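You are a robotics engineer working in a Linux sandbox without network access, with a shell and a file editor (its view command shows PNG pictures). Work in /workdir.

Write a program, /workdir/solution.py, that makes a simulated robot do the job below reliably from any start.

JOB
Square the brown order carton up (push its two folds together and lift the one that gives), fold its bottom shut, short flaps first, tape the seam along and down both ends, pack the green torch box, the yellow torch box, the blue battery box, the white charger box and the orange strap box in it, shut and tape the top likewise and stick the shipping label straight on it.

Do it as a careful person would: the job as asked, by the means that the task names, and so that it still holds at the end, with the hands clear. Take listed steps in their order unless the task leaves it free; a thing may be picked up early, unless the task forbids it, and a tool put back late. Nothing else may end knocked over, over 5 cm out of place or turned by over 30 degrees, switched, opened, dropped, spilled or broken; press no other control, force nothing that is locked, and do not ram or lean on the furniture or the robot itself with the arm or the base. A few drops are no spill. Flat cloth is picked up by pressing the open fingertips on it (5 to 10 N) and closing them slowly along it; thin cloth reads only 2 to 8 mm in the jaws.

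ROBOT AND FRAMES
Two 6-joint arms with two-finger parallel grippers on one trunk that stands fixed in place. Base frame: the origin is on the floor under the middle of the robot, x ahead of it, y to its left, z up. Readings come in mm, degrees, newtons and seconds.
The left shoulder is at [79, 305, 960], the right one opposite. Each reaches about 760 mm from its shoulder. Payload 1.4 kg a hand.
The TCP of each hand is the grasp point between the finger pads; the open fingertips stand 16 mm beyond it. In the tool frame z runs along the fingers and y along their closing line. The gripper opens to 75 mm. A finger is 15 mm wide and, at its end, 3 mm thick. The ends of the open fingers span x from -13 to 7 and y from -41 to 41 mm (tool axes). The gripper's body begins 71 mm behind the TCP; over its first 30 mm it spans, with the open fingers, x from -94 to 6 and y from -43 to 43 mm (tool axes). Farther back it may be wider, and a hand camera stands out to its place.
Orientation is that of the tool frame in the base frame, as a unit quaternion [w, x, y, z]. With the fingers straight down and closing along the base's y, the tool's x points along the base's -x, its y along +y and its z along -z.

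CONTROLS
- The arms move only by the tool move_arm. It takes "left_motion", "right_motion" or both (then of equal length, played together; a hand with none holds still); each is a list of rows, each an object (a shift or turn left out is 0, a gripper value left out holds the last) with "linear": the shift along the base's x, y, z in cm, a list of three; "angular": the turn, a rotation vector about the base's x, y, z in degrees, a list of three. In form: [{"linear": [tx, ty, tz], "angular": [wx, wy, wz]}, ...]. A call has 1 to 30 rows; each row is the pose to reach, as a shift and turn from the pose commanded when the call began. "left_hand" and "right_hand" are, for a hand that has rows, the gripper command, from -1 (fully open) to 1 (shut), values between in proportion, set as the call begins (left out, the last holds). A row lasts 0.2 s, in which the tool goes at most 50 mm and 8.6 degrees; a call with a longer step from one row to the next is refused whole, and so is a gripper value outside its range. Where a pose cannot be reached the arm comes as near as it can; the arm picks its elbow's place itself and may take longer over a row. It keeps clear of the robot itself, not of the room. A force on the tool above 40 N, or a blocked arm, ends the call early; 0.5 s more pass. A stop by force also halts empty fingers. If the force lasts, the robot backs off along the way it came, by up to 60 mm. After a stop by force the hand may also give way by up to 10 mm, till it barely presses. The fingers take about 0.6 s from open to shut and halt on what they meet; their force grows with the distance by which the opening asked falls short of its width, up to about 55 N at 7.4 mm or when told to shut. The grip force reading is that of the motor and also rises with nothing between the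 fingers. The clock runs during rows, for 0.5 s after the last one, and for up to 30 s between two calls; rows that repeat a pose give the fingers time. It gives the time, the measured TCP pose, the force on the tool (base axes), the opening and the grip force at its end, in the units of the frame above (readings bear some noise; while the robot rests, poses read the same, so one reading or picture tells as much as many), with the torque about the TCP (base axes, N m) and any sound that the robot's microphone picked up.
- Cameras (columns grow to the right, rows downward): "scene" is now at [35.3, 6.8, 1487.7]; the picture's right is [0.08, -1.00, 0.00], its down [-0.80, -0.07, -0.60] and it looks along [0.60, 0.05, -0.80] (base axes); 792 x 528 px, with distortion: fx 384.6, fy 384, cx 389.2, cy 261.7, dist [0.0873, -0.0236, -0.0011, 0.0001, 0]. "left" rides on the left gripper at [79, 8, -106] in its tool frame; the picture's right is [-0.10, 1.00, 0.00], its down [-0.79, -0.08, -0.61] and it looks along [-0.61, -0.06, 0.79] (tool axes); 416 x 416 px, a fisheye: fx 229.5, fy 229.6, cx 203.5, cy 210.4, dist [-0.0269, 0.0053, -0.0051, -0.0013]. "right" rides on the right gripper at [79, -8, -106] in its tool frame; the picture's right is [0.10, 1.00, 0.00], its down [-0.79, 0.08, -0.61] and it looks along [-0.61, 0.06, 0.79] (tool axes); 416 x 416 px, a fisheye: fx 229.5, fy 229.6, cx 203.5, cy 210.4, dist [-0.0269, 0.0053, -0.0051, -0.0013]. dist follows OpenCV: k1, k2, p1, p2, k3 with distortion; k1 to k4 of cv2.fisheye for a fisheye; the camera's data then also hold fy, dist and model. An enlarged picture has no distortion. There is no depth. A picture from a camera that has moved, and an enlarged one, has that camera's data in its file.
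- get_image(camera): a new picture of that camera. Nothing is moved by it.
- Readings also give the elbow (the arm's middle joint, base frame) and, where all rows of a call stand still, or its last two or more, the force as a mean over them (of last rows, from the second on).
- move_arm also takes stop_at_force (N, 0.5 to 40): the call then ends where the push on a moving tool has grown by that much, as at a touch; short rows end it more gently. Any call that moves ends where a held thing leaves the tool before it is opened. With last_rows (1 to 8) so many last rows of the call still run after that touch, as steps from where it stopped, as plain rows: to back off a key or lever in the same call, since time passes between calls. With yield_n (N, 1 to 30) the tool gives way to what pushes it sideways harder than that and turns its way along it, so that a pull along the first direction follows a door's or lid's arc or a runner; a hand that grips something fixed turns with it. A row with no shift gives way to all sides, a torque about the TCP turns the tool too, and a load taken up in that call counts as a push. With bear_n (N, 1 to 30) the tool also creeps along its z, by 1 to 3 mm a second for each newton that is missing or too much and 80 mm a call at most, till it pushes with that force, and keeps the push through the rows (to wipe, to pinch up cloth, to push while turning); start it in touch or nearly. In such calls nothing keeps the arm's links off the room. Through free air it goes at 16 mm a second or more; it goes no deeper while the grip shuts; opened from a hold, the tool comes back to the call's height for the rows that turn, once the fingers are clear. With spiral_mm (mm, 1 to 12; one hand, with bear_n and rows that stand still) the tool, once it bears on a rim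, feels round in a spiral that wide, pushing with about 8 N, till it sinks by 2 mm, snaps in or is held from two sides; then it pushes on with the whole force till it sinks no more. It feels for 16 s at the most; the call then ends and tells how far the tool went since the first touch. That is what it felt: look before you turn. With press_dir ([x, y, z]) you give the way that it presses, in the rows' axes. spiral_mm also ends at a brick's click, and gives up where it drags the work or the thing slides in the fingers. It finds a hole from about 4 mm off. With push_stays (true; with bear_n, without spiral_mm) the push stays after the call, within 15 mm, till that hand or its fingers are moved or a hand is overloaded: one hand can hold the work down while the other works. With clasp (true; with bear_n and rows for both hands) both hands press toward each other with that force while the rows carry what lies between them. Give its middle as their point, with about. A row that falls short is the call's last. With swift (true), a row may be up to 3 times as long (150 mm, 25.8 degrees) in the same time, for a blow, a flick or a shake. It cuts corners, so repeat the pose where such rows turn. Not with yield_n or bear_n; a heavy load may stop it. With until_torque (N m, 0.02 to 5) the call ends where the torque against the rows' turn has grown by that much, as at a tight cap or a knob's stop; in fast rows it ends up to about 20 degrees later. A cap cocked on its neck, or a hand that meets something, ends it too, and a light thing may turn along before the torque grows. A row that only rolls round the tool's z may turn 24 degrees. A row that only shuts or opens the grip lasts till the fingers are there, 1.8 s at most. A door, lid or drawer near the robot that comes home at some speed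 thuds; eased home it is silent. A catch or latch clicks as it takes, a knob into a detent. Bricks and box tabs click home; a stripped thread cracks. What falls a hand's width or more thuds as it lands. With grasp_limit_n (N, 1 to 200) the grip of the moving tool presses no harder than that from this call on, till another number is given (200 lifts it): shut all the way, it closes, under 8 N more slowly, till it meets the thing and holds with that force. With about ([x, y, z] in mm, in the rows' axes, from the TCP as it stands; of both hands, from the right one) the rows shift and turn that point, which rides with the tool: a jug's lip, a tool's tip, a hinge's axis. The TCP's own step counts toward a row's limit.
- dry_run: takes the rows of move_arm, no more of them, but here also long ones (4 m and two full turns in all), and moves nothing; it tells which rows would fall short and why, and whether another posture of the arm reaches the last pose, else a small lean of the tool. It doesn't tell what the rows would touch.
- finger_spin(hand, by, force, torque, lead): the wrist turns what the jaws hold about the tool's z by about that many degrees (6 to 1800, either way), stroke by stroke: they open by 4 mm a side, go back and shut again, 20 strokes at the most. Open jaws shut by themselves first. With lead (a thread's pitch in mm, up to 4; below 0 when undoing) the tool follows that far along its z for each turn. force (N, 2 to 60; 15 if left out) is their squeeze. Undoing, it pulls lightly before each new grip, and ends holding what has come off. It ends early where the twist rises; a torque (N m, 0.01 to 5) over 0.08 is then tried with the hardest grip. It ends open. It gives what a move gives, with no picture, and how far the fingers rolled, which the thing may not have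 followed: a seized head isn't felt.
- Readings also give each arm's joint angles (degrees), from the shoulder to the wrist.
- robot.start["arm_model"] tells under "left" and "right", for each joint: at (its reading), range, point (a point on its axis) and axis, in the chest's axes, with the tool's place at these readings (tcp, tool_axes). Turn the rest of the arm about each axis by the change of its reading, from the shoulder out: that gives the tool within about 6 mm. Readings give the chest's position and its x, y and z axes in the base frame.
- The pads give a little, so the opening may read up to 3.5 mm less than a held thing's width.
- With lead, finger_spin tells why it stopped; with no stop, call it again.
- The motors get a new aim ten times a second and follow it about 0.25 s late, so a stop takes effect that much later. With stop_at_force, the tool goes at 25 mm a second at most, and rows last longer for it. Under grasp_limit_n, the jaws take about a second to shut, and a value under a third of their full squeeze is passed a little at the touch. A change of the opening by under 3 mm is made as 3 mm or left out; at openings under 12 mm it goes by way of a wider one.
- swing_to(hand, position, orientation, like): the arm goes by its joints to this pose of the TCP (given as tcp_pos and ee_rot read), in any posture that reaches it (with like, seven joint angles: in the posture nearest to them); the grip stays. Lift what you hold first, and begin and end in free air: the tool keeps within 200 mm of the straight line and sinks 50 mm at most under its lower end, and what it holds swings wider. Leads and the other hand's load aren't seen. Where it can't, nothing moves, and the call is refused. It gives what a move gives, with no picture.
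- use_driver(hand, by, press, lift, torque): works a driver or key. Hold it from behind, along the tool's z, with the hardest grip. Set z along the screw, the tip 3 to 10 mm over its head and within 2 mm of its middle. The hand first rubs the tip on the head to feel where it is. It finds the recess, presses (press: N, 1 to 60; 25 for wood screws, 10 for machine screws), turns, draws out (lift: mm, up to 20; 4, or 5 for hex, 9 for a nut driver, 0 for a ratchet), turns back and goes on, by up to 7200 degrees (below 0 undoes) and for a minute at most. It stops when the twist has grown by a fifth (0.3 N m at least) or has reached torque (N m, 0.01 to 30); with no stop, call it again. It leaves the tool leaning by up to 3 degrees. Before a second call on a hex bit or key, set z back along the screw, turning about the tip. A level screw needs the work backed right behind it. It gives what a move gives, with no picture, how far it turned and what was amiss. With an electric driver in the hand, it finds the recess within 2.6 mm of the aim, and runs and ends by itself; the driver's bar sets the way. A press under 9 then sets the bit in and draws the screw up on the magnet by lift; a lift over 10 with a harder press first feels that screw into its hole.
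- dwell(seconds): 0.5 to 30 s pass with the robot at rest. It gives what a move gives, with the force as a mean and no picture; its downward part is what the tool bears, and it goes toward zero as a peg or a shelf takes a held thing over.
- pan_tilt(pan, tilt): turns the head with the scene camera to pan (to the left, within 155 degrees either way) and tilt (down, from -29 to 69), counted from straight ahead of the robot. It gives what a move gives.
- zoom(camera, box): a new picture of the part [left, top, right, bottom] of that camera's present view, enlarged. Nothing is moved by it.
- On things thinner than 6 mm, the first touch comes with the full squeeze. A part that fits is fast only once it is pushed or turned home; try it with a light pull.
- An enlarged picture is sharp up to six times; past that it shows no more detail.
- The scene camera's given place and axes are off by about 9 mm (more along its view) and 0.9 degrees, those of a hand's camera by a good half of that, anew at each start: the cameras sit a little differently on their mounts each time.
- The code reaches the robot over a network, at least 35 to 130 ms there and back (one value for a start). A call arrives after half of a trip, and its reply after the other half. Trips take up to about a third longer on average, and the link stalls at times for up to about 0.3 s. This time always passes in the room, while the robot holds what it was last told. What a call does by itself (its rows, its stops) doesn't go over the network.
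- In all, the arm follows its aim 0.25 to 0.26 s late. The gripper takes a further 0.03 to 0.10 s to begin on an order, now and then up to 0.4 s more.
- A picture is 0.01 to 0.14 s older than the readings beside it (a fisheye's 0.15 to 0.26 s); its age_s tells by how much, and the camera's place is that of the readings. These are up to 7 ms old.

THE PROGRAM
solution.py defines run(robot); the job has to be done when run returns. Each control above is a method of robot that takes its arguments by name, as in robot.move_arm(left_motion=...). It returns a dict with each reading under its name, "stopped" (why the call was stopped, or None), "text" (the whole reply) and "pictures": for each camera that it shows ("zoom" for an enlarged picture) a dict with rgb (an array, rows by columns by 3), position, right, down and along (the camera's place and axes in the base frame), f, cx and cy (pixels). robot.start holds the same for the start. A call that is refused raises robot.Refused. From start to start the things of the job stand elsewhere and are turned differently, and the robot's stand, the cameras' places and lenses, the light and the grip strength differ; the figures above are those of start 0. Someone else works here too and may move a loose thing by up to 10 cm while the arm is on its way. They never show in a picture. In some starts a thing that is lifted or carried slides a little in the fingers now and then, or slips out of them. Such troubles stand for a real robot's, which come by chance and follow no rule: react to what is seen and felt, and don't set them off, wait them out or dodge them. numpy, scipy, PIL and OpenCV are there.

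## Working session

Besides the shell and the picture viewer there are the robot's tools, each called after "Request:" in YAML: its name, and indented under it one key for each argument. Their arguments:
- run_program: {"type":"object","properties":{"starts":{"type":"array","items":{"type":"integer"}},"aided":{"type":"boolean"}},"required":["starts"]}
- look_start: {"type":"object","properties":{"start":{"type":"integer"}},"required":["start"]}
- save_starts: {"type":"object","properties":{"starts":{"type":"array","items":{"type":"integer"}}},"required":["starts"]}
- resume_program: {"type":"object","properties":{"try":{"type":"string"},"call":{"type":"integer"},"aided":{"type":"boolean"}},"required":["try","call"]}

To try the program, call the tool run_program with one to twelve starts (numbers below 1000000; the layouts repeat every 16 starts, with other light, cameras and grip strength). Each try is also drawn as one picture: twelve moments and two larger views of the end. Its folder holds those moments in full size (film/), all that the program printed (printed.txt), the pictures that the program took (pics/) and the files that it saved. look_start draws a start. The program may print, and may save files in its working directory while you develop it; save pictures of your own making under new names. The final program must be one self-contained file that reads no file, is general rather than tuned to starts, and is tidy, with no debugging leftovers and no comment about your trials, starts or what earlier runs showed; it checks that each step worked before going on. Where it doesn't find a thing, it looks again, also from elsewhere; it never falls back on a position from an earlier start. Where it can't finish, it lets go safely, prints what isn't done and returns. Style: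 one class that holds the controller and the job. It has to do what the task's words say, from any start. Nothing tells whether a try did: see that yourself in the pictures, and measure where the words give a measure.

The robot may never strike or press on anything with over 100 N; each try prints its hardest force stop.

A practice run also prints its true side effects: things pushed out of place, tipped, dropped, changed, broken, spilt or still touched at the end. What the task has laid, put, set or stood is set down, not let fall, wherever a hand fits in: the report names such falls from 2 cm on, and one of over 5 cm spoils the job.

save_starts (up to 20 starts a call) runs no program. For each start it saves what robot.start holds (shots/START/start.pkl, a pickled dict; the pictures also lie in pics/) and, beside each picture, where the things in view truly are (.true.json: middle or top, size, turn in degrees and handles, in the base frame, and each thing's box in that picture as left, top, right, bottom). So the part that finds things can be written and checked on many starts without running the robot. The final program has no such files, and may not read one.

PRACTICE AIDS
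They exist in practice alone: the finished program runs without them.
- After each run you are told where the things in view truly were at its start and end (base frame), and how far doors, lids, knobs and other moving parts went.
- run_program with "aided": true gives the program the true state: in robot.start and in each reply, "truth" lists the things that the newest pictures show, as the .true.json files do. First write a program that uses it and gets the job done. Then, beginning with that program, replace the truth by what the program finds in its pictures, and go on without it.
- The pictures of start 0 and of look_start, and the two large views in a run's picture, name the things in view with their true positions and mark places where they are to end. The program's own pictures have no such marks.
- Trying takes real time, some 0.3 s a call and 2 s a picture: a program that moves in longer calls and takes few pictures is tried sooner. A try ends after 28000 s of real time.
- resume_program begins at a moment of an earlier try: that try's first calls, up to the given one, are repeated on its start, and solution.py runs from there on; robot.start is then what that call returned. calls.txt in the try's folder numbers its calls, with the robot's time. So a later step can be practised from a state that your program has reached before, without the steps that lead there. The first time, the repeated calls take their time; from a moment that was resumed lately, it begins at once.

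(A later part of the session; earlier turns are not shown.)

```bash
cd /workdir; ls; wc -l src/*.py dev/*.py; cat src/a_base.py
```

```text
dev
pics
runs
shots
solution.py
src
start0
tmp
   483 src/a_base.py
   163 src/b_motion.py
   188 src/c_sight.py
   171 src/d_carton.py
    63 src/e_tape.py
    13 src/z_end.py
     1 dev/all.py
    12 dev/build.py
   144 dev/common.py
   104 dev/ctl.py
    20 dev/e1.py
    16 dev/e10.py
     7 dev/e11.py
    23 dev/e12.py
    18 dev/e13.py
    16 dev/e14.py
    20 dev/e15.py
    18 dev/e16.py
    23 dev/e17.py
    35 dev/e18.py
    17 dev/e19.py
    32 dev/e2.py
    14 dev/e20.py
    20 dev/e21.py
    17 dev/e22.py
    28 dev/e23.py
    19 dev/e24.py
    10 dev/e25.py
    10 dev/e26.py
    20 dev/e27.py
    95 dev/e28.py
    18 dev/e29.py
    19 dev/e2b.py
    26 dev/e2c.py
    39 dev/e3.py
    17 dev/e30.py
    20 dev/e31.py
    18 dev/e32.py
    17 dev/e33.py
    18 dev/e34.py
    15 dev/e35.py
     9 dev/e36.py
    24 dev/e3b.py
    13 dev/e4.py
    25 dev/e5.py
    16 dev/e6.py
    28 dev/e7.py
    20 dev/e7b.py
    14 dev/e8.py
    19 dev/e9.py
    13 dev/e9b.py
    14 dev/e9c.py
     8 dev/ed.py
    71 dev/geo.py
    67 dev/harness.py
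    99 dev/kin.py
    46 dev/layouts.py
    10 dev/mk.py
    40 dev/off.py
    21 dev/sheet.py
    20 dev/util.py
  2604 total
"""Sets up, packs, tapes and labels an order carton with two arms.

Lengths are in mm, angles in degrees and forces in N. Poses are 4 x 4 matrices in the base frame.
A solid is a (pose, half sizes) pair; beads are rows of (x, y, z, radius).
"""
import itertools

import cv2
import numpy as np
from scipy.optimize import least_squares, minimize
from scipy.spatial.transform import Rotation

X, Y, Z = np.eye(3)
TABLE = 740.0
BOARD_TOP = TABLE + 8.0

# The arms
HANDS = ('left', 'right')
SIDE = {'left': 1.0, 'right': -1.0}
OTHER = {'left': 'right', 'right': 'left'}
JOINT_LOW = np.array([-148.0, -88.0, 2.0, -88.0, 2.0, -118.0])
JOINT_HIGH = np.array([173.0, 118.0, 175.0, 88.0, 178.0, 118.0])
JOINT_STIFFNESS = np.array([80.0, 80.0, 80.0, 10.0, 10.0, 10.0])  # N m per radian
PARKED = np.array([-75.0, 0.0, 88.0, 80.0, 90.0, -20.0])
WRIST_TO_TCP = np.array([44.0, 0.0, 166.3])
FULL_OPENING = 75.0

# The carton, between its creases
LENGTH, WIDTH, DEPTH, FLAP, CARD = 250.0, 180.0, 96.5, 90.0, 3.5
OPEN, SHUT = (0.0,) * 4, (90.0,) * 4  # angles of the near, far, left and right flap

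GOODS = {'green': (172.0, 56.0, 56.0), 'yellow': (172.0, 56.0, 56.0), 'blue': (72.0, 40.0, 22.0),
         'white': (70.0, 40.0, 34.0), 'orange': (66.0, 36.0, 24.0)}
LABEL_SIZE = (114.0, 76.0)
LABEL_HEIGHT = BOARD_TOP + 75.0

# The tape gun, in a frame at its middle with x toward the roller and z up as it lies
GUN_HEIGHT = BOARD_TOP + 29.0
GUN_WEIGHT = 4.5
GUN_CENTROID = np.array([12.0, 0.0, 0.0])
ROLLER = np.array([141.5, -50.5, 0.0])
ROLLER_RADIUS = 12.0

# Ranges of hue, saturation and brightness relative to the table top
COLOURS = {
    'brown': ((-9, 20), (0.29, 1.0), (-3, 3)),
    'red': ((-40, -8), (0.6, 9), (-3, 3)),
    'green': ((85, 150), (0.3, 9), (-3, 3)),
    'yellow': ((16, 45), (0.55, 9), (-3, 3)),
    'orange': ((-6, 16), (0.65, 9), (-3, 3)),
    'blue': ((165, 215), (0.24, 0.6), (-0.7, 3)),
    'white': ((-999, 999), (-1, 0.27), (0.15, 3)),
    'dark': ((-999, 999), (-1, 0.4), (-9, -0.55)),
    'slate': ((140, 220), (0.06, 0.24), (-0.95, -0.05)),
}


# ---------------------------------------------------------------- geometry

def vec(*values):
    return np.array(values, float)


def unit(v):
    return np.asarray(v, float) / np.linalg.norm(v)


def rot(axis, degrees):
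    """Rotation about an axis; an array of angles gives a stack of matrices."""
    skew = np.cross(np.eye(3), unit(axis))
    angle = np.radians(np.asarray(degrees, float))[..., None, None]
    return np.eye(3) + np.sin(angle) * skew + (1 - np.cos(angle)) * (skew @ skew)


def to_rotvec(R):
    return np.degrees(Rotation.from_matrix(R).as_rotvec())


def from_rotvec(v):
    return Rotation.from_rotvec(np.radians(v)).as_matrix()


def frame(z, x):
    """Rotation with the given z axis whose x axis is nearest to x."""
    z = unit(z)
    x = unit(x - z * np.dot(x, z))
    return np.column_stack([x, np.cross(z, x), z])


def pose(p=(0, 0, 0), R=np.eye(3)):
    p = np.asarray(p, float)
    T = np.zeros(np.broadcast_shapes(p.shape[:-1], R.shape[:-2]) + (4, 4))
    T[..., :3, :3], T[..., :3, 3], T[..., 3, 3] = R, p, 1
    return T


def level(x, y, yaw, z=TABLE):
    return pose((x, y, z), rot(Z, yaw))


def heading(T):
    return np.degrees(np.arctan2(T[1, 0], T[0, 0]))


def wrap(angle, period=360):
    return (angle + period / 2) % period - period / 2


def inverse(T):
    return pose(-T[:3, :3].T @ T[:3, 3], T[:3, :3].T)


def apply(T, points):
    return np.asarray(points, float) @ T[:3, :3].T + T[:3, 3]


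def shifted(T, shift):
    return pose(T[..., :3, 3] + shift, T[..., :3, :3])


def blend(A, B, share):
    turn = from_rotvec(share * to_rotvec(B[:3, :3] @ A[:3, :3].T))
    return pose(A[:3, 3] + share * (B[:3, 3] - A[:3, 3]), turn @ A[:3, :3])


def rows_between(A, B, step, turn):
    """How many rows of the given length it takes from one pose to another."""
    return max(np.linalg.norm(A[:3, 3] - B[:3, 3]) / step, np.linalg.norm(to_rotvec(B[:3, :3] @ A[:3, :3].T)) / turn)


def solid(T, centre, size):
    return T @ pose(centre), np.asarray(size, float) / 2


def corners(solids):
    signs = np.array(list(itertools.product((-1, 1), repeat=3)))
    return [apply(T, signs * half) for T, half in solids]


def strung(*capsules):
    """Beads along capsules, each given as (one end, other end, radius)."""
    rows = []
    for a, b, radius in capsules:
        count = int(np.ceil(np.linalg.norm(np.subtract(b, a)) / max(radius, 12))) + 1
        rows.append(np.linspace((*a, radius), (*b, radius), count))
    return np.vstack(rows)


def placed(T, beads):
    centres = beads[:, :3] @ np.swapaxes(T[..., :3, :3], -1, -2) + T[..., None, :3, 3]
    return np.concatenate([centres, np.broadcast_to(beads[:, 3:], centres.shape[:-1] + (1,))], -1)


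def gap_to_solids(beads, solids):
    """Least distance from each set of beads to the table and the solids."""
    gaps = beads[..., 2] - TABLE
    for T, half in solids:
        beyond = np.abs((beads[..., :3] - T[:3, 3]) @ T[:3, :3]) - half
        outside = np.maximum(beyond, 0)
        gaps = np.minimum(gaps, np.sqrt(np.einsum('...i,...i', outside, outside)) + np.minimum(beyond.max(-1), 0))
    return (gaps - beads[..., 3]).min(-1)


def gap_to_beads(beads, others):
    a, b = beads[..., :3], others[:, :3]
    squares = (a * a).sum(-1)[..., None] + (b * b).sum(-1) - 2 * a @ b.T
    return ((np.sqrt(np.maximum(squares, 0)) - others[:, 3]).min(-1) - beads[..., 3]).min(-1)


# ---------------------------------------------------------------- the arms

DOWN = frame(-Z, -X)
LINK_BEADS = (strung(((0, 0, 0), (0, 0, 264), 38)),
              strung(((0, 0, 0), (-60, 0, 0), 42), ((-60, 0, 0), (-60, 0, 245), 38), ((-60, -15, 245), (-60, 15, 245), 36)),
              strung(((0, 0, 0), (0, 0, 74), 30), ((-65, 0, 74), (0, 0, 74), 33)))
UPPER_BEADS = len(LINK_BEADS[0]) + 4  # upper arm and elbow: these stay clear of the bench
TRUNK = solid(pose(), (-110, 0, 900), (280, 500, 1400))


def links(hand, q):
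    """Frames of the upper arm, forearm, wrist link and tool for joint angles (or a stack of them)."""
    sign = -SIDE[hand]
    q = np.moveaxis(np.asarray(q, float), -1, 0)
    upper = pose((60, -300 * sign, 960), rot(Z, sign * q[0])) @ pose((20, 0, 0), rot(Y, q[1]))
    fore = upper @ pose((0, 0, 264), rot(Y, q[2]))
    wrist = fore @ pose((-60, 0, 245), rot(Y, q[3]))
    tool = wrist @ pose((0, 0, 74), rot(X, sign * (q[4] - 90)) @ rot(Z, sign * q[5])) @ pose(WRIST_TO_TCP)
    return upper, fore, wrist, tool


def forward(hand, q):
    return links(hand, q)[3]


def solve(hand, T):
    """Joint angles for a tool pose (or a stack), and their margin from the limits: negative where out of reach."""
    sign = -SIDE[hand]
    T = np.asarray(T)
    R = T[..., :3, :3]
    wrist = T[..., :3, 3] - R @ WRIST_TO_TCP - (60, -300 * sign, 960)
    yaw = np.arctan2(wrist[..., 1], wrist[..., 0])
    M = rot(Z, -np.degrees(yaw)) @ R
    lean = -np.arcsin(np.clip(M[..., 1, 2], -1, 1))
    pitch = (np.arctan2(M[..., 0, 2], M[..., 2, 2]) + 1.2) % (2 * np.pi) - 1.2
    roll = np.arctan2(M[..., 1, 0], M[..., 1, 1])
    radius = np.hypot(wrist[..., 0], wrist[..., 1])
    out, up = radius - 20 - 74 * np.sin(pitch), wrist[..., 2] - 74 * np.cos(pitch)
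    upper, fore, span = 264.0, np.hypot(60, 245), np.hypot(out, up)
    bend = np.arccos(np.clip((span ** 2 - upper ** 2 - fore ** 2) / (2 * upper * fore), -1, 1))
    shoulder = np.arctan2(out, up) - np.arctan2(fore * np.sin(bend), upper + fore * np.cos(bend))
    elbow = bend + np.arctan2(60, 245)
    q = np.degrees(np.stack([sign * yaw, shoulder, elbow, pitch - shoulder - elbow, np.pi / 2 + sign * lean, sign * roll], -1))
    margin = np.minimum(q - JOINT_LOW, JOINT_HIGH - q).min(-1)
    return q, np.minimum(np.minimum(margin, 0.7 * (upper + fore - span)), 0.5 * (radius - 30))


def jacobian(hand, q, point):
    """Joint torques (N m) per newton pushed at a point."""
    upper, fore, wrist, tool = links(hand, q)
    sign, hub = -SIDE[hand], apply(wrist, (0, 0, 74))
    axes = [sign * Z, upper[:3, 1], upper[:3, 1], upper[:3, 1], sign * wrist[:3, 0], sign * tool[:3, 2]]
    pivots = [vec(60, -300 * sign, 960), upper[:3, 3], fore[:3, 3], wrist[:3, 3], hub, hub]
    return np.cross(axes, point - np.array(pivots)) / 1000


def loaded(hand, T, *pushes):
    """The pose to command so that the soft arm rests at T while it exerts each (force, point)."""
    q, margin = solve(hand, T)
    if margin < -5:
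        return T
    torques = sum(jacobian(hand, q, point) @ force for force, point in pushes)
    return forward(hand, q + np.degrees(torques / JOINT_STIFFNESS))


def hand_beads(hand, opening):
    camera = (85, 8 * SIDE[hand], -118)
    parts = [((-44, 0, -170), (-44, 0, -95), 31), ((-20, -20, -80), (-20, 20, -80), 27), ((-68, -20, -80), (-68, 20, -80), 27),
             ((-90, 0, -112), (-90, 0, -112), 22), (camera, camera, 24), ((15, 0, -118), (55, 0, -118), 14)]
    for side in (1, -1):
        for back, z, out, radius in ((-72, -55, 10, 15), (-38, -33, 6, 12), (-20, -12, 3, 8), (0, 9, 1, 6)):
            y = side * (opening / 2 + out)
            parts.append(((back, y, z), (7 - radius, y, z), radius))
    return strung(*parts)


def at_tip(tip, R, x=-3.0, y=0.0):
    """Tool pose that has the given point of its fingertips at tip."""
    return pose(tip - R @ vec(x, y, 16), R)


# ---------------------------------------------------------------- the things

def carton_solids(body, shear, upper, lower):
    """Walls and flaps. body is at the middle of the walls, with z along the tube and y along its length."""
    across, along = WIDTH / 2 * np.sin(np.radians(shear)), WIDTH / 2 * np.cos(np.radians(shear))
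    walls = ((level(-across, along, 180, 0), LENGTH, DEPTH), (level(across, -along, 0, 0), LENGTH, DEPTH),
             (level(0, LENGTH / 2, shear, 0), WIDTH, DEPTH - 8), (level(0, -LENGTH / 2, shear + 180, 0), WIDTH, DEPTH - 8))
    solids = []
    for (wall, span, depth), up, down in zip(walls, upper, lower):
        wall = body @ wall @ pose((CARD / 2, 0, 0))
        solids.append(solid(wall, (0, 0, 0), (CARD, span + CARD, depth)))
        for end, angle in ((1, up), (-1, down)):
            hinge = wall @ pose((0, 0, end * depth / 2), rot(Y, -end * angle))
            solids.append(solid(hinge, (0, 0, end * FLAP / 2), (CARD, span - 3, FLAP)))
    return solids


def handle_grip(reverse):
    """The tool's pose in the gun's frame: wrist toward the handle's end, or reversed, toward the roller."""
    return pose((-52, -17, -6), rot(Y, 14) @ frame(-Z, X) if reverse else rot(Y, -15) @ DOWN)


def gun_solids(G):
    return [solid(G, (35, 8.5, 0), (108, 62, 58)), solid(G, (35, 8.5, 0), (62, 108, 58)),
            solid(G, (-87, -17, 0), (134, 26, 30)), solid(G, (115, -38, 0), (80, 50, 56))]


def gun_red_parts(G):
    angles = np.radians(np.arange(0, 360, 20))
    hub = np.column_stack([35 + 36 * np.cos(angles), 8.5 + 36 * np.sin(angles), np.full(len(angles), 27.0)])
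    return [apply(G, hub)] + corners([solid(G, (-87, -17, 0), (130, 20, 26))])


GUN_BEADS = strung(((-140, -17, 0), (-20, -17, 0), 17), ((35, 8.5, 0), (35, 8.5, 0), 56), ((70, -30, 0), (118, -40, 0), 30),
                   ((141.5, -50.5, -15), (141.5, -50.5, 15), 13))


def box_layers(T, size, eye):
    """A printed box as seen from eye: the coloured part of its top, the dark band beside that, the coloured parts of its sides."""
    length, width, height = size
    sides = [solid(T, (*(normal[:2] * size[:2] / 2), height / 8), np.where(normal, 0, (length, width, 0.75 * height)))
             for normal in (X, -X, Y, -Y) if normal @ (apply(inverse(T), eye) - normal * size / 2) > 0]
    return [corners([solid(T, (0, width / 8, height / 2), (length, 0.75 * width, 0))]),
            corners([solid(T, (0, -0.375 * width, height / 2), (length, width / 4, 0))]), corners(sides)]


def sign_solid(foot):
    """The instruction card, which leans back from its foot."""
    return solid(foot @ pose(R=rot(Y, 35)), (0, 0, 150), (2, 424, 300))


# ---------------------------------------------------------------- pictures

def project(view, points):
    d = np.asarray(points, float) - view['position']
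    x, y, z = d @ view['right'], d @ view['down'], d @ view['along']
    k = view.get('dist')
    if view.get('model') == 'fisheye':
        r = np.hypot(x, y) + 1e-9
        t = np.arctan2(r, z)
        scale = t * np.polyval([*k[::-1], 1], t * t) / r
        x, y = x * scale, y * scale
    else:
        x, y = x / np.maximum(z, 1), y / np.maximum(z, 1)
        if k is not None:
            r2 = np.minimum(x * x + y * y, 2.5)
            scale = 1 + r2 * (k[0] + r2 * (k[1] + r2 * k[4]))
            x, y = x * scale + 2 * k[2] * x * y + k[3] * (r2 + 2 * x * x), y * scale + k[2] * (r2 + 2 * y * y) + 2 * k[3] * x * y
    return np.stack([view['cx'] + view['f'] * x, view['cy'] + view.get('fy', view['f']) * y], -1)


def on_plane(view, pixels, height):
    """Where the rays through pixels meet a level plane."""
    axes = np.array([view['right'], view['down'], view['along']])
    focus = vec(view['f'], view.get('fy', view['f']))
    slopes = (np.asarray(pixels, float) - (view['cx'], view['cy'])) / focus
    for _ in range(12):
        rays = np.concatenate([slopes, np.ones(slopes.shape[:-1] + (1,))], -1) @ axes
        slopes = slopes + (pixels - project(view, view['position'] + 100 * rays)) / focus
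    return view['position'] + rays * ((height - view['position'][2]) / rays[..., 2])[..., None]


def remounted(view, error):
    """A view corrected by its camera's mounting error: a shift and a rotation vector in its own axes."""
    axes = np.column_stack([view['right'], view['down'], view['along']])
    right, down, along = (axes @ from_rotvec(error[3:])).T
    return dict(view, position=view['position'] + axes @ error[:3], right=right, down=down, along=along)


def halved(view):
    small = cv2.resize(view['rgb'], None, fx=0.5, fy=0.5, interpolation=cv2.INTER_AREA)
    return dict(view, rgb=small, f=view['f'] / 2, cx=view['cx'] / 2 - 0.25, cy=view['cy'] / 2 - 0.25)


def table_grid(step):
    xs, ys = np.meshgrid(np.arange(1000, 200, -step), np.arange(750, -650, -step), indexing='ij')
    return np.stack([xs, ys, np.full(xs.shape, TABLE + 6)], -1)


def sampled(view, image, points):
    """An image's values at points in the room, and which of the points are in view."""
    pixels = project(view, points).astype(np.float32)
    rays = points - view['position']
    seen = (rays @ view['along'] > 0.5 * np.linalg.norm(rays, axis=-1)) & (pixels > 12).all(-1)
    seen &= (pixels < np.array(image.shape[1::-1]) - 12).all(-1)
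    return cv2.remap(image, pixels[..., 0], pixels[..., 1], cv2.INTER_CUBIC, borderMode=cv2.BORDER_REPLICATE), seen


def mounting_error(views):
    """The head camera's mounting error that makes its views of the table agree with one another."""
    step, error = 1.5, np.zeros(6)
    grid, spread = table_grid(step), vec(6, 6, 9, 0.6, 0.6, 0.6)
    tracking = dict(winSize=(19, 19), maxLevel=2)

    def flattened(view):
        image, seen = sampled(view, cv2.cvtColor(view['rgb'], cv2.COLOR_RGB2GRAY).astype(np.float32), grid)
        image = np.log(cv2.GaussianBlur(image, (0, 0), 1.2).clip(0) + 10)
        image = np.clip(128 + 250 * (image - cv2.GaussianBlur(image, (0, 0), 10)), 0, 255).astype(np.uint8)
        return image, cv2.erode(seen.astype(np.uint8), np.ones((21, 21)))

    def residuals(error, matches):
        gaps = [on_plane(remounted(views[i], error), a, TABLE + 6) - on_plane(remounted(views[j], error), b, TABLE + 6)
                for i, j, a, b in matches]
        return np.concatenate([0.5 * error / spread] + [gap[:, :2].ravel() for gap in gaps])

    for _ in range(2):
        now = [remounted(view, error) for view in views]
        flats, matches = [flattened(view) for view in now], []
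        for i, j in itertools.combinations(range(len(views)), 2):
            here = cv2.goodFeaturesToTrack(flats[i][0], 400, 0.02, 8, mask=flats[i][1] & flats[j][1])
            if here is None:
                continue
            there, found, _ = cv2.calcOpticalFlowPyrLK(flats[i][0], flats[j][0], here, None, **tracking)
            back, found_back, _ = cv2.calcOpticalFlowPyrLK(flats[j][0], flats[i][0], there, None, **tracking)
            good = (found & found_back)[:, 0].astype(bool) & (np.linalg.norm(back - here, axis=-1)[:, 0] < 0.4)
            a, b = (grid[0, 0] - step * np.pad(cells[good, 0, ::-1], ((0, 0), (0, 1))) for cells in (here, there))
            matches.append((i, j, project(now[i], a), project(now[j], b)))
        for scale in (2, 0.5):
            error = least_squares(residuals, error, loss='cauchy', f_scale=scale, x_scale=spread, args=(matches,)).x
    return error


def chroma(view):
    """Per pixel: red against blue, green against both, and brightness, all logarithmic."""
    red, green, blue = np.moveaxis(np.log(view['rgb'].astype(np.float32) + 4), -1, 0)
    return np.dstack([red - blue, green - (red + blue) / 2, (red + green + blue) / 3])


def table_tint(view):
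    """The commonest greyish chroma on the table plane."""
    values, seen = sampled(view, cv2.blur(chroma(view), (3, 3)), table_grid(8.0)[:-15])
    values = values[seen & (np.abs(values[..., 0]) < 0.35) & (np.abs(values[..., 1]) < 0.12) & (values[..., 2] > 4.3)]
    trials = np.arange(-0.35, 0.35, 0.005)
    near = np.abs(values[:, :1] - trials) < 0.025
    return np.median(values[near[:, near.sum(0).argmax()], :2], 0)


def tones(view, tint):
    """Hue, saturation and brightness of each pixel, relative to the table top near it."""
    warm, green, light = np.moveaxis(cv2.GaussianBlur(chroma(view), (0, 0), 0.6), -1, 0)
    warm, green = warm - tint[0], green - tint[1]
    saturation = np.hypot(warm, green)
    table = cv2.erode(((saturation < 0.055) & (light > 4.2)).astype(np.float32), np.ones((3, 3)))
    light = light - np.median(light[table > 0] if table.mean() > 0.02 else light)
    total, weight = (cv2.GaussianBlur(image, (0, 0), 35) for image in (light * table, table))
    return (np.degrees(np.arctan2(green, warm)) + 90) % 360 - 90, saturation, light - total / (weight + 0.003)


def likeness(view, colour):
    """Per pixel: 1 where it has the colour, -1 where it has another, 0 where that can't be told."""
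    _, saturation, light = view['tones']
    score = np.ones_like(light)
    for values, (low, high), soft in zip(view['tones'], COLOURS[colour], (3, min(0.12, abs(COLOURS[colour][1][0]) / 2), 0.1)):
        score = np.minimum(score, np.minimum(values - low, high - values) / soft)
    score = score.clip(-1, 1)
    if colour == 'slate':
        score[(score < 0) & ((saturation > 0.1) | (light < -0.7) | (light > 0.25))] = 0
    elif colour not in ('brown', 'red'):
        score = cv2.morphologyEx(score, cv2.MORPH_CLOSE, np.ones((view['print'],) * 2))
    return score * view['unhidden']


def coloured(colour):
    return lambda view: [likeness(view, colour)]


def box_scores(view, colour):
    """Scores for the layers of box_layers."""
    score, dark, pale = likeness(view, colour), likeness(view, 'dark').clip(0), likeness(view, 'white').clip(0)
    return [np.maximum(score, 0.5 * (dark + pale - 1.2)), 0.5 * (dark - score.clip(0)), 0.7 * score.clip(0) * (colour != 'white')]


def outline(view, parts):
    """The picture's area that convex parts, each given by its points, cover together."""
    cover = np.zeros(view['rgb'].shape[:2], np.uint8)
    for points in parts:
        hull = cv2.convexHull(np.round(16 * project(view, points).clip(-2000, 3000)).astype(np.int32))
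        cv2.fillConvexPoly(cover, hull, 255, cv2.LINE_AA, 4)
    return cover


def agreement(view, scores, layers):
    """How well a model fits: 1 if its colour fills its first layer and nothing around it, 0 or less if it doesn't."""
    insides = [outline(view, parts) > 127 for parts in layers]
    whole = np.any(insides, 0).astype(np.uint8)
    ring = cv2.dilate(whole, np.ones((11, 11))) > cv2.dilate(whole, np.ones((5, 5)))
    values = scores[0][insides[0]]
    return 1.15 * values.sum() / (np.abs(values).sum() + 0.15 * len(values) + 1) - 2 * scores[0][ring].clip(0).sum() / (ring.sum() + 1)


def covered(view, scores, layers):
    return sum(outline(view, parts).ravel() @ score.ravel() for parts, score in zip(layers, scores)) / 255


def fitted(view, scores, model, guess, steps, rounds=2):
    """The parameters near guess at which the layers of model(*parameters) cover the best-scoring pixels."""
    steps, move = np.asarray(steps, float), np.zeros(len(steps))
    for size in (1.0, -0.4)[:rounds]:
        simplex = move + size * np.vstack([np.zeros(len(steps)), np.eye(len(steps))])
        move = minimize(lambda move: 0.5 * move @ move - covered(view, scores, model(*(guess + move * steps))), move,
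                        method='Nelder-Mead', options=dict(initial_simplex=simplex, xatol=0.03, fatol=1e9, maxfev=500)).x
    return guess + move * steps


def patches(view, score, height, size):
    """Middles of the largest patches of a colour over the table, joined across gaps of a given size."""
    joined = cv2.morphologyEx((score > 0.3).astype(np.uint8), cv2.MORPH_CLOSE, np.ones((size, size)))
    _, _, stats, middles = cv2.connectedComponentsWithStats(joined)
    order = 1 + np.argsort(-stats[1:, cv2.CC_STAT_AREA])
    points = on_plane(view, middles[order[stats[order, cv2.CC_STAT_AREA] > 25]], height)
    return points[(points[:, 0] > 120) & (points[:, 0] < 1000) & (np.abs(points[:, 1]) < 800)][:10]
```

```bash
cd /workdir; cat src/b_motion.py; cat src/c_sight.py
```

```text
class CartonPacker:
    """The controller and the job. A step that goes wrong raises RuntimeError."""

    def __init__(self, robot):
        self.robot = robot
        self.reading = dict(robot.start)
        self.aim = {hand: self.tool(hand) for hand in HANDS}
        self.opening = {hand: FULL_OPENING for hand in HANDS}
        self.load = {hand: None for hand in HANDS}  # beads of what each hand carries, in its tool frame
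        self.sounds = []
        self.random = np.random.default_rng(0)
        self.head = None
        self.mount = np.zeros(6)
        self.tint = {}
        self.solids = {'trunk': [TRUNK]}
        self.poses = {}
        self.gun_grip = None  # the right tool's pose in the gun's frame
        self.place = None  # the carton's x, y and yaw
        self.lying = True
        self.shear = 2.0  # angle between its walls
        self.upper = self.lower = OPEN  # its flaps that face up (or the robot), and the others

    # ------------------------------------------------------------ moving

    def call(self, control, **arguments):
        try:
            reply = getattr(self.robot, control)(**arguments)
        except self.robot.Refused as refusal:
            raise RuntimeError(f'{control} was refused: {refusal}') from None
        self.reading.update(reply)
        self.sounds += (reply.get('heard') or '').split(', ')
        return reply

    def tool(self, hand):
        w, x, y, z = self.reading[hand + '_ee_rot']
        return pose(self.reading[hand + '_tcp_pos'], Rotation.from_quat([x, y, z, w]).as_matrix())

    def width(self, hand):
        return self.reading[hand + '_grip_width']

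    def lag(self, hand, point=(0, 0, 16)):
        """How far a point of the tool stays behind its commanded place."""
        return apply(self.aim[hand], point) - apply(self.tool(hand), point)

    def play(self, rows, grip=None):
        """Run rows of poses, given by hand, with the grippers set to the given openings."""
        count = len(next(iter(rows.values())))
        self.opening.update(grip or {})
        for first in range(0, count, 30):
            arguments = {hand + '_hand': float(1 - 2 * opening / FULL_OPENING) for hand, opening in (grip or {}).items()}
            for hand, poses in rows.items():
                A = self.aim[hand]
                arguments[hand + '_motion'] = [
                    {'linear': ((T[:3, 3] - A[:3, 3]) / 10).tolist(), 'angular': to_rotvec(T[:3, :3] @ A[:3, :3].T).tolist()}
                    for T in poses[first:first + 30]]
            reply = self.call('move_arm', **arguments)
            trouble = reply['stopped'] or next((key for key in reply if 'out of reach' in key), None)
            if trouble:
                before, self.aim = self.aim, {hand: self.tool(hand) for hand in HANDS}
                if 'left the tool' not in trouble or any(self.load[hand] is not None for hand in rows):
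                    raise RuntimeError(trouble)
                # Nothing was meant to be held: the fingers only came free of something they touched.
                lags = sum(np.linalg.norm(np.array(poses[first:first + 30])[:, :3, 3] - self.aim[hand][:3, 3], axis=1)
                           for hand, poses in rows.items())
                rest = {hand: list(poses[first + lags.argmin():]) for hand, poses in rows.items()}
                return self.go(**{**before, **rest}, rest=0)
            self.aim = {**self.aim, **{hand: poses[first:first + 30][-1] for hand, poses in rows.items()}}

    def go(self, left=None, right=None, step=35.0, turn=7.0, rest=1, grip=None):
        """Move straight through one pose or a list of poses for each hand; step and turn limit a row."""
        ways = {hand: way if isinstance(way, list) else [way] for hand, way in zip(HANDS, (left, right)) if way is not None}
        rows, at = {hand: [] for hand in ways}, self.aim
        for index in range(max(map(len, ways.values()))):
            to = {hand: way[min(index, len(way) - 1)] for hand, way in ways.items()}
            count = max(1, int(np.ceil(max(rows_between(at[hand], to[hand], step, turn) for hand in ways) - 1e-6)))
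            for hand in ways:
                rows[hand] += [blend(at[hand], to[hand], (row + 1) / count) for row in range(count)]
            at = to
        self.play({hand: poses + poses[-1:] * rest for hand, poses in rows.items()}, grip)

    def go_both(self, pairs, **options):
        self.go(*([pair[hand] for pair in pairs] for hand in HANDS), **options)

    def grip(self, hand, opening, rest=4):
        self.play({hand: [self.aim[hand]] * rest}, {hand: opening})

    def beads(self, hand, q=None, opening=None):
        """An arm with its hand and load as beads, at joint angles (or a stack of them)."""
        q = solve(hand, self.aim[hand])[0] if q is None else q
        parts = hand_beads(hand, max(self.opening[hand], self.width(hand)) if opening is None else opening)
        if self.load[hand] is not None:
            parts = np.vstack([parts, self.load[hand]])
        return np.concatenate([placed(T, beads) for T, beads in zip(links(hand, q), (*LINK_BEADS, parts))], -2)

    def obstacles(self, *ignored):
        return [part for name, parts in self.solids.items() if name not in ignored for part in parts]

    def room(self, hand, poses, obstacles, opening=None):
        """Clearance from the obstacles at each pose, cut down where a joint is near its limit."""
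        q, margin = solve(hand, poses)
        return np.minimum(gap_to_solids(self.beads(hand, q, opening)[..., UPPER_BEADS:, :], obstacles), 4 * margin - 8)

    def route(self, hand, goal, opening):
        """Joint angles along a smooth way to goal that keeps clear of all that is known and of the other arm."""
        start = solve(hand, self.aim[hand])[0]
        obstacles, other = self.obstacles(), self.beads(OTHER[hand])
        coarse, fine = (0.5 - 0.5 * np.cos(np.linspace(0, np.pi, count)) for count in (28, 161))

        def way(bends, t):
            t = t[:, None]
            q = start + (goal - start) * t + 3 * t * (1 - t) * ((1 - t) * bends[..., None, :6] + t * bends[..., None, 6:])
            return q.clip(np.minimum(JOINT_LOW + 4, np.minimum(start, goal)), np.maximum(JOINT_HIGH - 4, np.maximum(start, goal)))

        def gaps(q):
            beads = self.beads(hand, q, max(opening, self.width(hand)))
            solved, margin = solve(hand, forward(hand, q))
            unsound = (np.abs(solved - q).max(-1) > 1) | (margin < 0)
            return np.minimum(gap_to_solids(beads[..., UPPER_BEADS:, :], obstacles), gap_to_beads(beads, other) - 20) - 60 * unsound

        ends = gaps(np.array([start, goal]))
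        wanted = np.minimum(40, np.minimum(ends[0] + 120 * coarse, ends[1] + 120 * (1 - coarse)))

        def lacks(bends):
            return np.concatenate([(wanted - gaps(way(bends, coarse))).clip(0), 0.12 * bends], -1)

        def slopes(bends):
            values = lacks(bends + np.vstack([np.zeros(12), np.eye(12)]))
            return (values[1:] - values[0]).T

        best, best_lack = np.zeros(12), np.inf
        for attempt in range(6):
            trials = 12.0 * attempt * self.random.normal(size=(40 if attempt else 1, 12))
            bends = trials[(lacks(trials) ** 2).sum(1).argmin()]
            bends = least_squares(lambda change: lacks(bends + change), np.zeros(12), lambda change: slopes(bends + change),
                                  x_scale=15, max_nfev=14, ftol=0.01).x + bends
            lack = lacks(bends)[:-12].max()
            if lack < best_lack:
                best, best_lack = bends, lack
            if best_lack < 8 + 3 * attempt:
                break
        if gaps(way(best, fine)).min() < min(ends.min() - 5, 5):
            raise RuntimeError(f'the {hand} arm has no free way')
        return way(best, fine)

    def travel(self, left=None, right=None, grip=None, step=38.0):
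        """Take one arm after the other through free air to a pose, or to joint angles."""
        for hand, goal in zip(HANDS, (left, right)):
            if goal is None:
                continue
            if goal.ndim == 2:
                goal, margin = solve(hand, goal)
                if margin < 0:
                    raise RuntimeError(f'the {hand} arm does not reach that far')
            opening = (grip or {}).get(hand, self.opening[hand])
            poses = forward(hand, self.route(hand, goal, opening))
            done = np.cumsum([0] + [rows_between(A, B, step, step / 5.5) for A, B in zip(poses, poses[1:])])
            if done[-1] > 0.02 or opening != self.opening[hand]:
                rows = list(poses[np.searchsorted(done, np.linspace(0, done[-1], int(done[-1]) + 2)[1:-1])]) + [poses[-1]]
                self.go(**{hand: rows}, step=48, turn=8.4, grip={hand: opening} if grip and hand in grip else None)

    def park(self, *hands):
        self.travel(**{hand: PARKED for hand in hands or HANDS})

    # ------------------------------------------------------------ seeing

    def prepared(self, view, camera):
        """A view with its colours worked out and the robot's own parts masked."""
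        if camera not in self.tint:
            self.tint[camera] = table_tint(view)
        hidden = np.zeros(view['rgb'].shape[:2], np.uint8)
        for hand in set(HANDS) - {camera}:
            beads = self.beads(hand, solve(hand, self.tool(hand))[0], self.width(hand))
            depths = (beads[:, :3] - view['position']) @ view['along']
            beads, depths = beads[depths > 60], depths[depths > 60]
            for pixel, radius in zip(project(view, beads[:, :3]), view['f'] * (1.15 * beads[:, 3] + 11) / depths):
                cv2.circle(hidden, tuple(int(value) for value in pixel.clip(-9000, 9000)), int(radius), 1, -1)
        letters = 3 if view['f'] < 600 else 5  # pixels across printed strokes
        return dict(view, tones=tones(view, self.tint[camera]), unhidden=1 - hidden.astype(np.float32), print=letters)

    def overview(self):
        """The head's whole view, with what lies beyond the table masked."""
        view = remounted(self.call('get_image', camera='scene')['pictures']['scene'], self.mount)
        self.head = dict(view, size=view['rgb'].shape[1::-1], rgb=None)
        view = self.prepared(view, 'scene')
        tiles = [vec(x, y, TABLE) + corners([solid(pose(), (0, 0, 0), (130, 200, 0))])[0]
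                 for x in range(215, 1020, 130) for y in range(-700, 701, 200)]
        view['unhidden'] *= outline(view, tiles) > 0
        return view

    def close_up(self, point, radius):
        """An enlarged view from the head of what lies within radius of a point."""
        size = np.array(self.head['size'])
        half = radius * self.head['f'] / np.dot(point - self.head['position'], self.head['along'])
        half = np.clip(half, size[1] / 12, size[1] / 2) * size / size[1]
        middle = np.clip(project(self.head, point), half, size - half)
        box = [int(value) for value in (*(middle - half), *(middle + half))]
        view = self.call('zoom', camera='scene', box=box)['pictures']['zoom']
        return self.prepared(halved(remounted(view, self.mount)), 'scene')

    def calibrate(self):
        views = []
        for pan, tilt in ((-45, 66), (-30, 35), (30, 35), (45, 66), (0, 68), (0, 53)):
            self.call('pan_tilt', pan=pan, tilt=tilt)
            views.append(self.call('get_image', camera='scene')['pictures']['scene'])
        self.mount = mounting_error(views)

    def search(self, view, scores, model, height, yaws, joined=5):
        """The places (x, y, yaw) at which a model fits patches of its colour, the best first."""
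        def cover(place):
            return covered(view, scores, model(*place))

        def fit(place):
            return agreement(view, scores, model(*place))

        def centred(point, yaw):
            moments = cv2.moments(outline(view, sum(model(*point[:2], yaw)[::2], [])) * view['unhidden'])
            middle = on_plane(view, vec(moments['m10'], moments['m01']) / (moments['m00'] + 1), height)
            return vec(*(2 * point - middle)[:2], yaw)

        groups = [sorted((centred(point, yaw) for yaw in yaws), key=cover)[-4:] for point in patches(view, scores[0], height, joined)]
        found = [max((fitted(view, scores, model, trial, (12, 12, 8), rounds=1) for trial in group), key=cover)
                 for group in sorted(groups, key=lambda group: fit(group[-1]))[-5:]]
        return sorted((place for place in found if fit(place) > 0), key=fit, reverse=True)

    def locate(self, name, scoring, model, height, radius, yaws, guess=None, joined=5, good=0.6, around=None):
        """Where a thing is (x, y, yaw). It is looked for at guess, around a point, all over, and then with the head turned."""
        def guesses():
            if guess is not None:
                yield guess
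            for point in (guess, around):
                if point is not None:
                    view = self.close_up(vec(*point[:2], height), radius + 170)
                    yield from self.search(view, scoring(view), model, height, yaws, joined)[:2]
            for pan in (0, 30, -30):
                if pan:
                    self.call('pan_tilt', pan=pan, tilt=50)
                view = self.overview()
                if pan:
                    self.call('pan_tilt', pan=0, tilt=53)
                    self.overview()
                yield from self.search(view, scoring(view), model, height, yaws, joined)[:3]

        for trial in guesses():
            near = self.close_up(vec(*trial[:2], height), radius)
            scores = scoring(near)
            if guess is not None and covered(near, [near['unhidden']], model(*guess)[:1]) < 0.25 * outline(near, model(*guess)[0]).sum() / 255:
                if trial is guess and covered(near, scores[:1], model(*guess)) > -20:
                    return guess
            turns = (0, 180) if len(scores) > 1 else (0,)
            place = max((fitted(near, scores, model, trial + (0, 0, turn), (8, 8, 4)) for turn in turns),
                        key=lambda place: covered(near, scores, model(*place)))
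            if agreement(near, scores, model(*place)) > good:
                return place
        raise RuntimeError(f'the {name} is not to be seen')

    def known_place(self, name):
        return vec(*self.poses[name][:2, 3], heading(self.poses[name])) if name in self.poses else None

    def body(self, place=None, shear=None):
        """Frame at the middle of the carton's walls, with z toward its upper (or near) end."""
        place = self.place if place is None else place
        if self.lying:
            rise = CARD + WIDTH / 2 * np.sin(np.radians(self.shear if shear is None else shear))
            return level(*place, TABLE + rise) @ pose(R=rot(Y, -90))
        return level(*place, TABLE + DEPTH / 2 + (FLAP if self.lower == OPEN else CARD / 2))

    def carton_at(self, place=None, shear=None, upper=None):
        return carton_solids(self.body(place, shear), self.shear if shear is None else shear,
                             self.upper if upper is None else upper, self.lower)

    def set_carton(self, place=None, **state):
        self.place = self.place if place is None else np.array(place, float)
        vars(self).update(state)
        self.solids['carton'] = self.carton_at()

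    def see_carton(self):
        self.set_carton(self.locate('carton', coloured('brown'), lambda *place: [corners(self.carton_at(place))],
                                    self.body((0, 0, 0))[2, 3], 260, range(-45, 46, 15), self.place))

    def see_tube(self):
        """The lying carton's place and the angle between its walls."""
        view = self.close_up(vec(*self.place[:2], TABLE + 70), 290)
        scores = [likeness(view, 'brown')]

        def model(x, y, yaw, shear):
            return [corners(self.carton_at((x, y, yaw), np.clip(shear, 2, 135)))]

        x, y, _ = next(iter(patches(view, scores[0], TABLE + 70, 5)), (*self.place[:2], 0))
        found = [fitted(view, scores, model, vec(x, y, self.place[2], shear), (12, 12, 5, 12)) for shear in (5, 50, 90)]
        best = max(found, key=lambda parameters: agreement(view, scores, model(*parameters)))
        self.set_carton(best[:3], shear=float(np.clip(best[3], 2, 135)))
        if agreement(view, scores, model(*best)) < 0.6:
            self.see_carton()

    def see_gun(self):
        place = self.locate('tape gun', coloured('red'), lambda *place: [gun_red_parts(level(*place, GUN_HEIGHT))], GUN_HEIGHT + 20,
                            190, range(0, 360, 15), self.known_place('gun'), joined=25)
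        self.set_gun(level(*place, GUN_HEIGHT))

    def set_gun(self, G):
        self.poses['gun'], self.solids['gun'] = G, gun_solids(G)

    def see_label(self):
        def model(*place):
            return [corners([solid(level(*place, LABEL_HEIGHT), (0, 0, 0), (*LABEL_SIZE, 0))])]

        x, y, yaw = self.locate('label', coloured('white'), model, LABEL_HEIGHT, 110, range(-45, 46, 15), self.known_place('label'))
        label = self.poses['label'] = level(x, y, wrap(yaw, 180), LABEL_HEIGHT)
        self.solids['feeder'] = [solid(label, (26, 0, -38), (114, 116, 76)), solid(label, (0, 0, 0), (*LABEL_SIZE, 2))]

    def see_box(self, colour):
        size = np.array(GOODS[colour])
        height = BOARD_TOP + size[2] / 2
        others = [self.poses[name][:3, 3] for name in GOODS if name in self.poses]
        place = self.locate(colour + ' box', lambda view: box_scores(view, colour),
                            lambda *place: box_layers(level(*place, height), size, self.head['position']), height, size[0] / 2 + 50,
                            range(0, 360, 20), self.known_place(colour), good=0.45, around=others[-1] if others else None)
        self.poses[colour] = level(*place, height)
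        self.solids[colour] = [solid(self.poses[colour], (0, 0, 0), size)]

    def see_fixtures(self, view):
        """The instruction card and the two boards, each of which lies under some of the things."""
        def card(*place):
            return [corners([sign_solid(level(*place))])]

        white = [cv2.morphologyEx(likeness(view, 'white'), cv2.MORPH_CLOSE, np.ones((25, 25))) * view['unhidden']]
        trial = max((vec(x, y, 0) for x in range(500, 900, 40) for y in range(-200, 350, 50)), key=lambda place: covered(view, white, card(*place)))
        self.solids['card'] = [sign_solid(level(*fitted(view, white, card, trial, (20, 20, 4))))]
        goods = np.mean([self.poses[colour][:2, 3] for colour in GOODS], 0)
        tools = (self.poses['label'][:2, 3] + 2 * self.poses['gun'][:2, 3]) / 3
        for name, size, middle, yaw in (('order board', (210, 320, 8), goods, heading(self.poses['green'])),
                                        ('tools board', (340, 270, 8), tools, heading(self.poses['label']))):
            def model(*place, size=size):
                return [corners([solid(level(*place), (0, 0, 4), size)])]

            near = self.close_up(vec(*middle, TABLE), 260)
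            self.poses[name] = level(*fitted(near, [likeness(near, 'slate')], model, vec(*middle, yaw), (25, 25, 4)))
            self.solids[name] = [solid(self.poses[name], (0, 0, 4), size)]

    def survey(self):
        self.travel(PARKED, PARKED, grip={'left': 0, 'right': 0})
        self.calibrate()
        view = self.overview()
        self.see_carton()
        self.see_gun()
        self.poses['gun home'] = self.poses['gun']
        self.see_label()
        for colour in GOODS:
            self.see_box(colour)
        self.see_fixtures(view)
```

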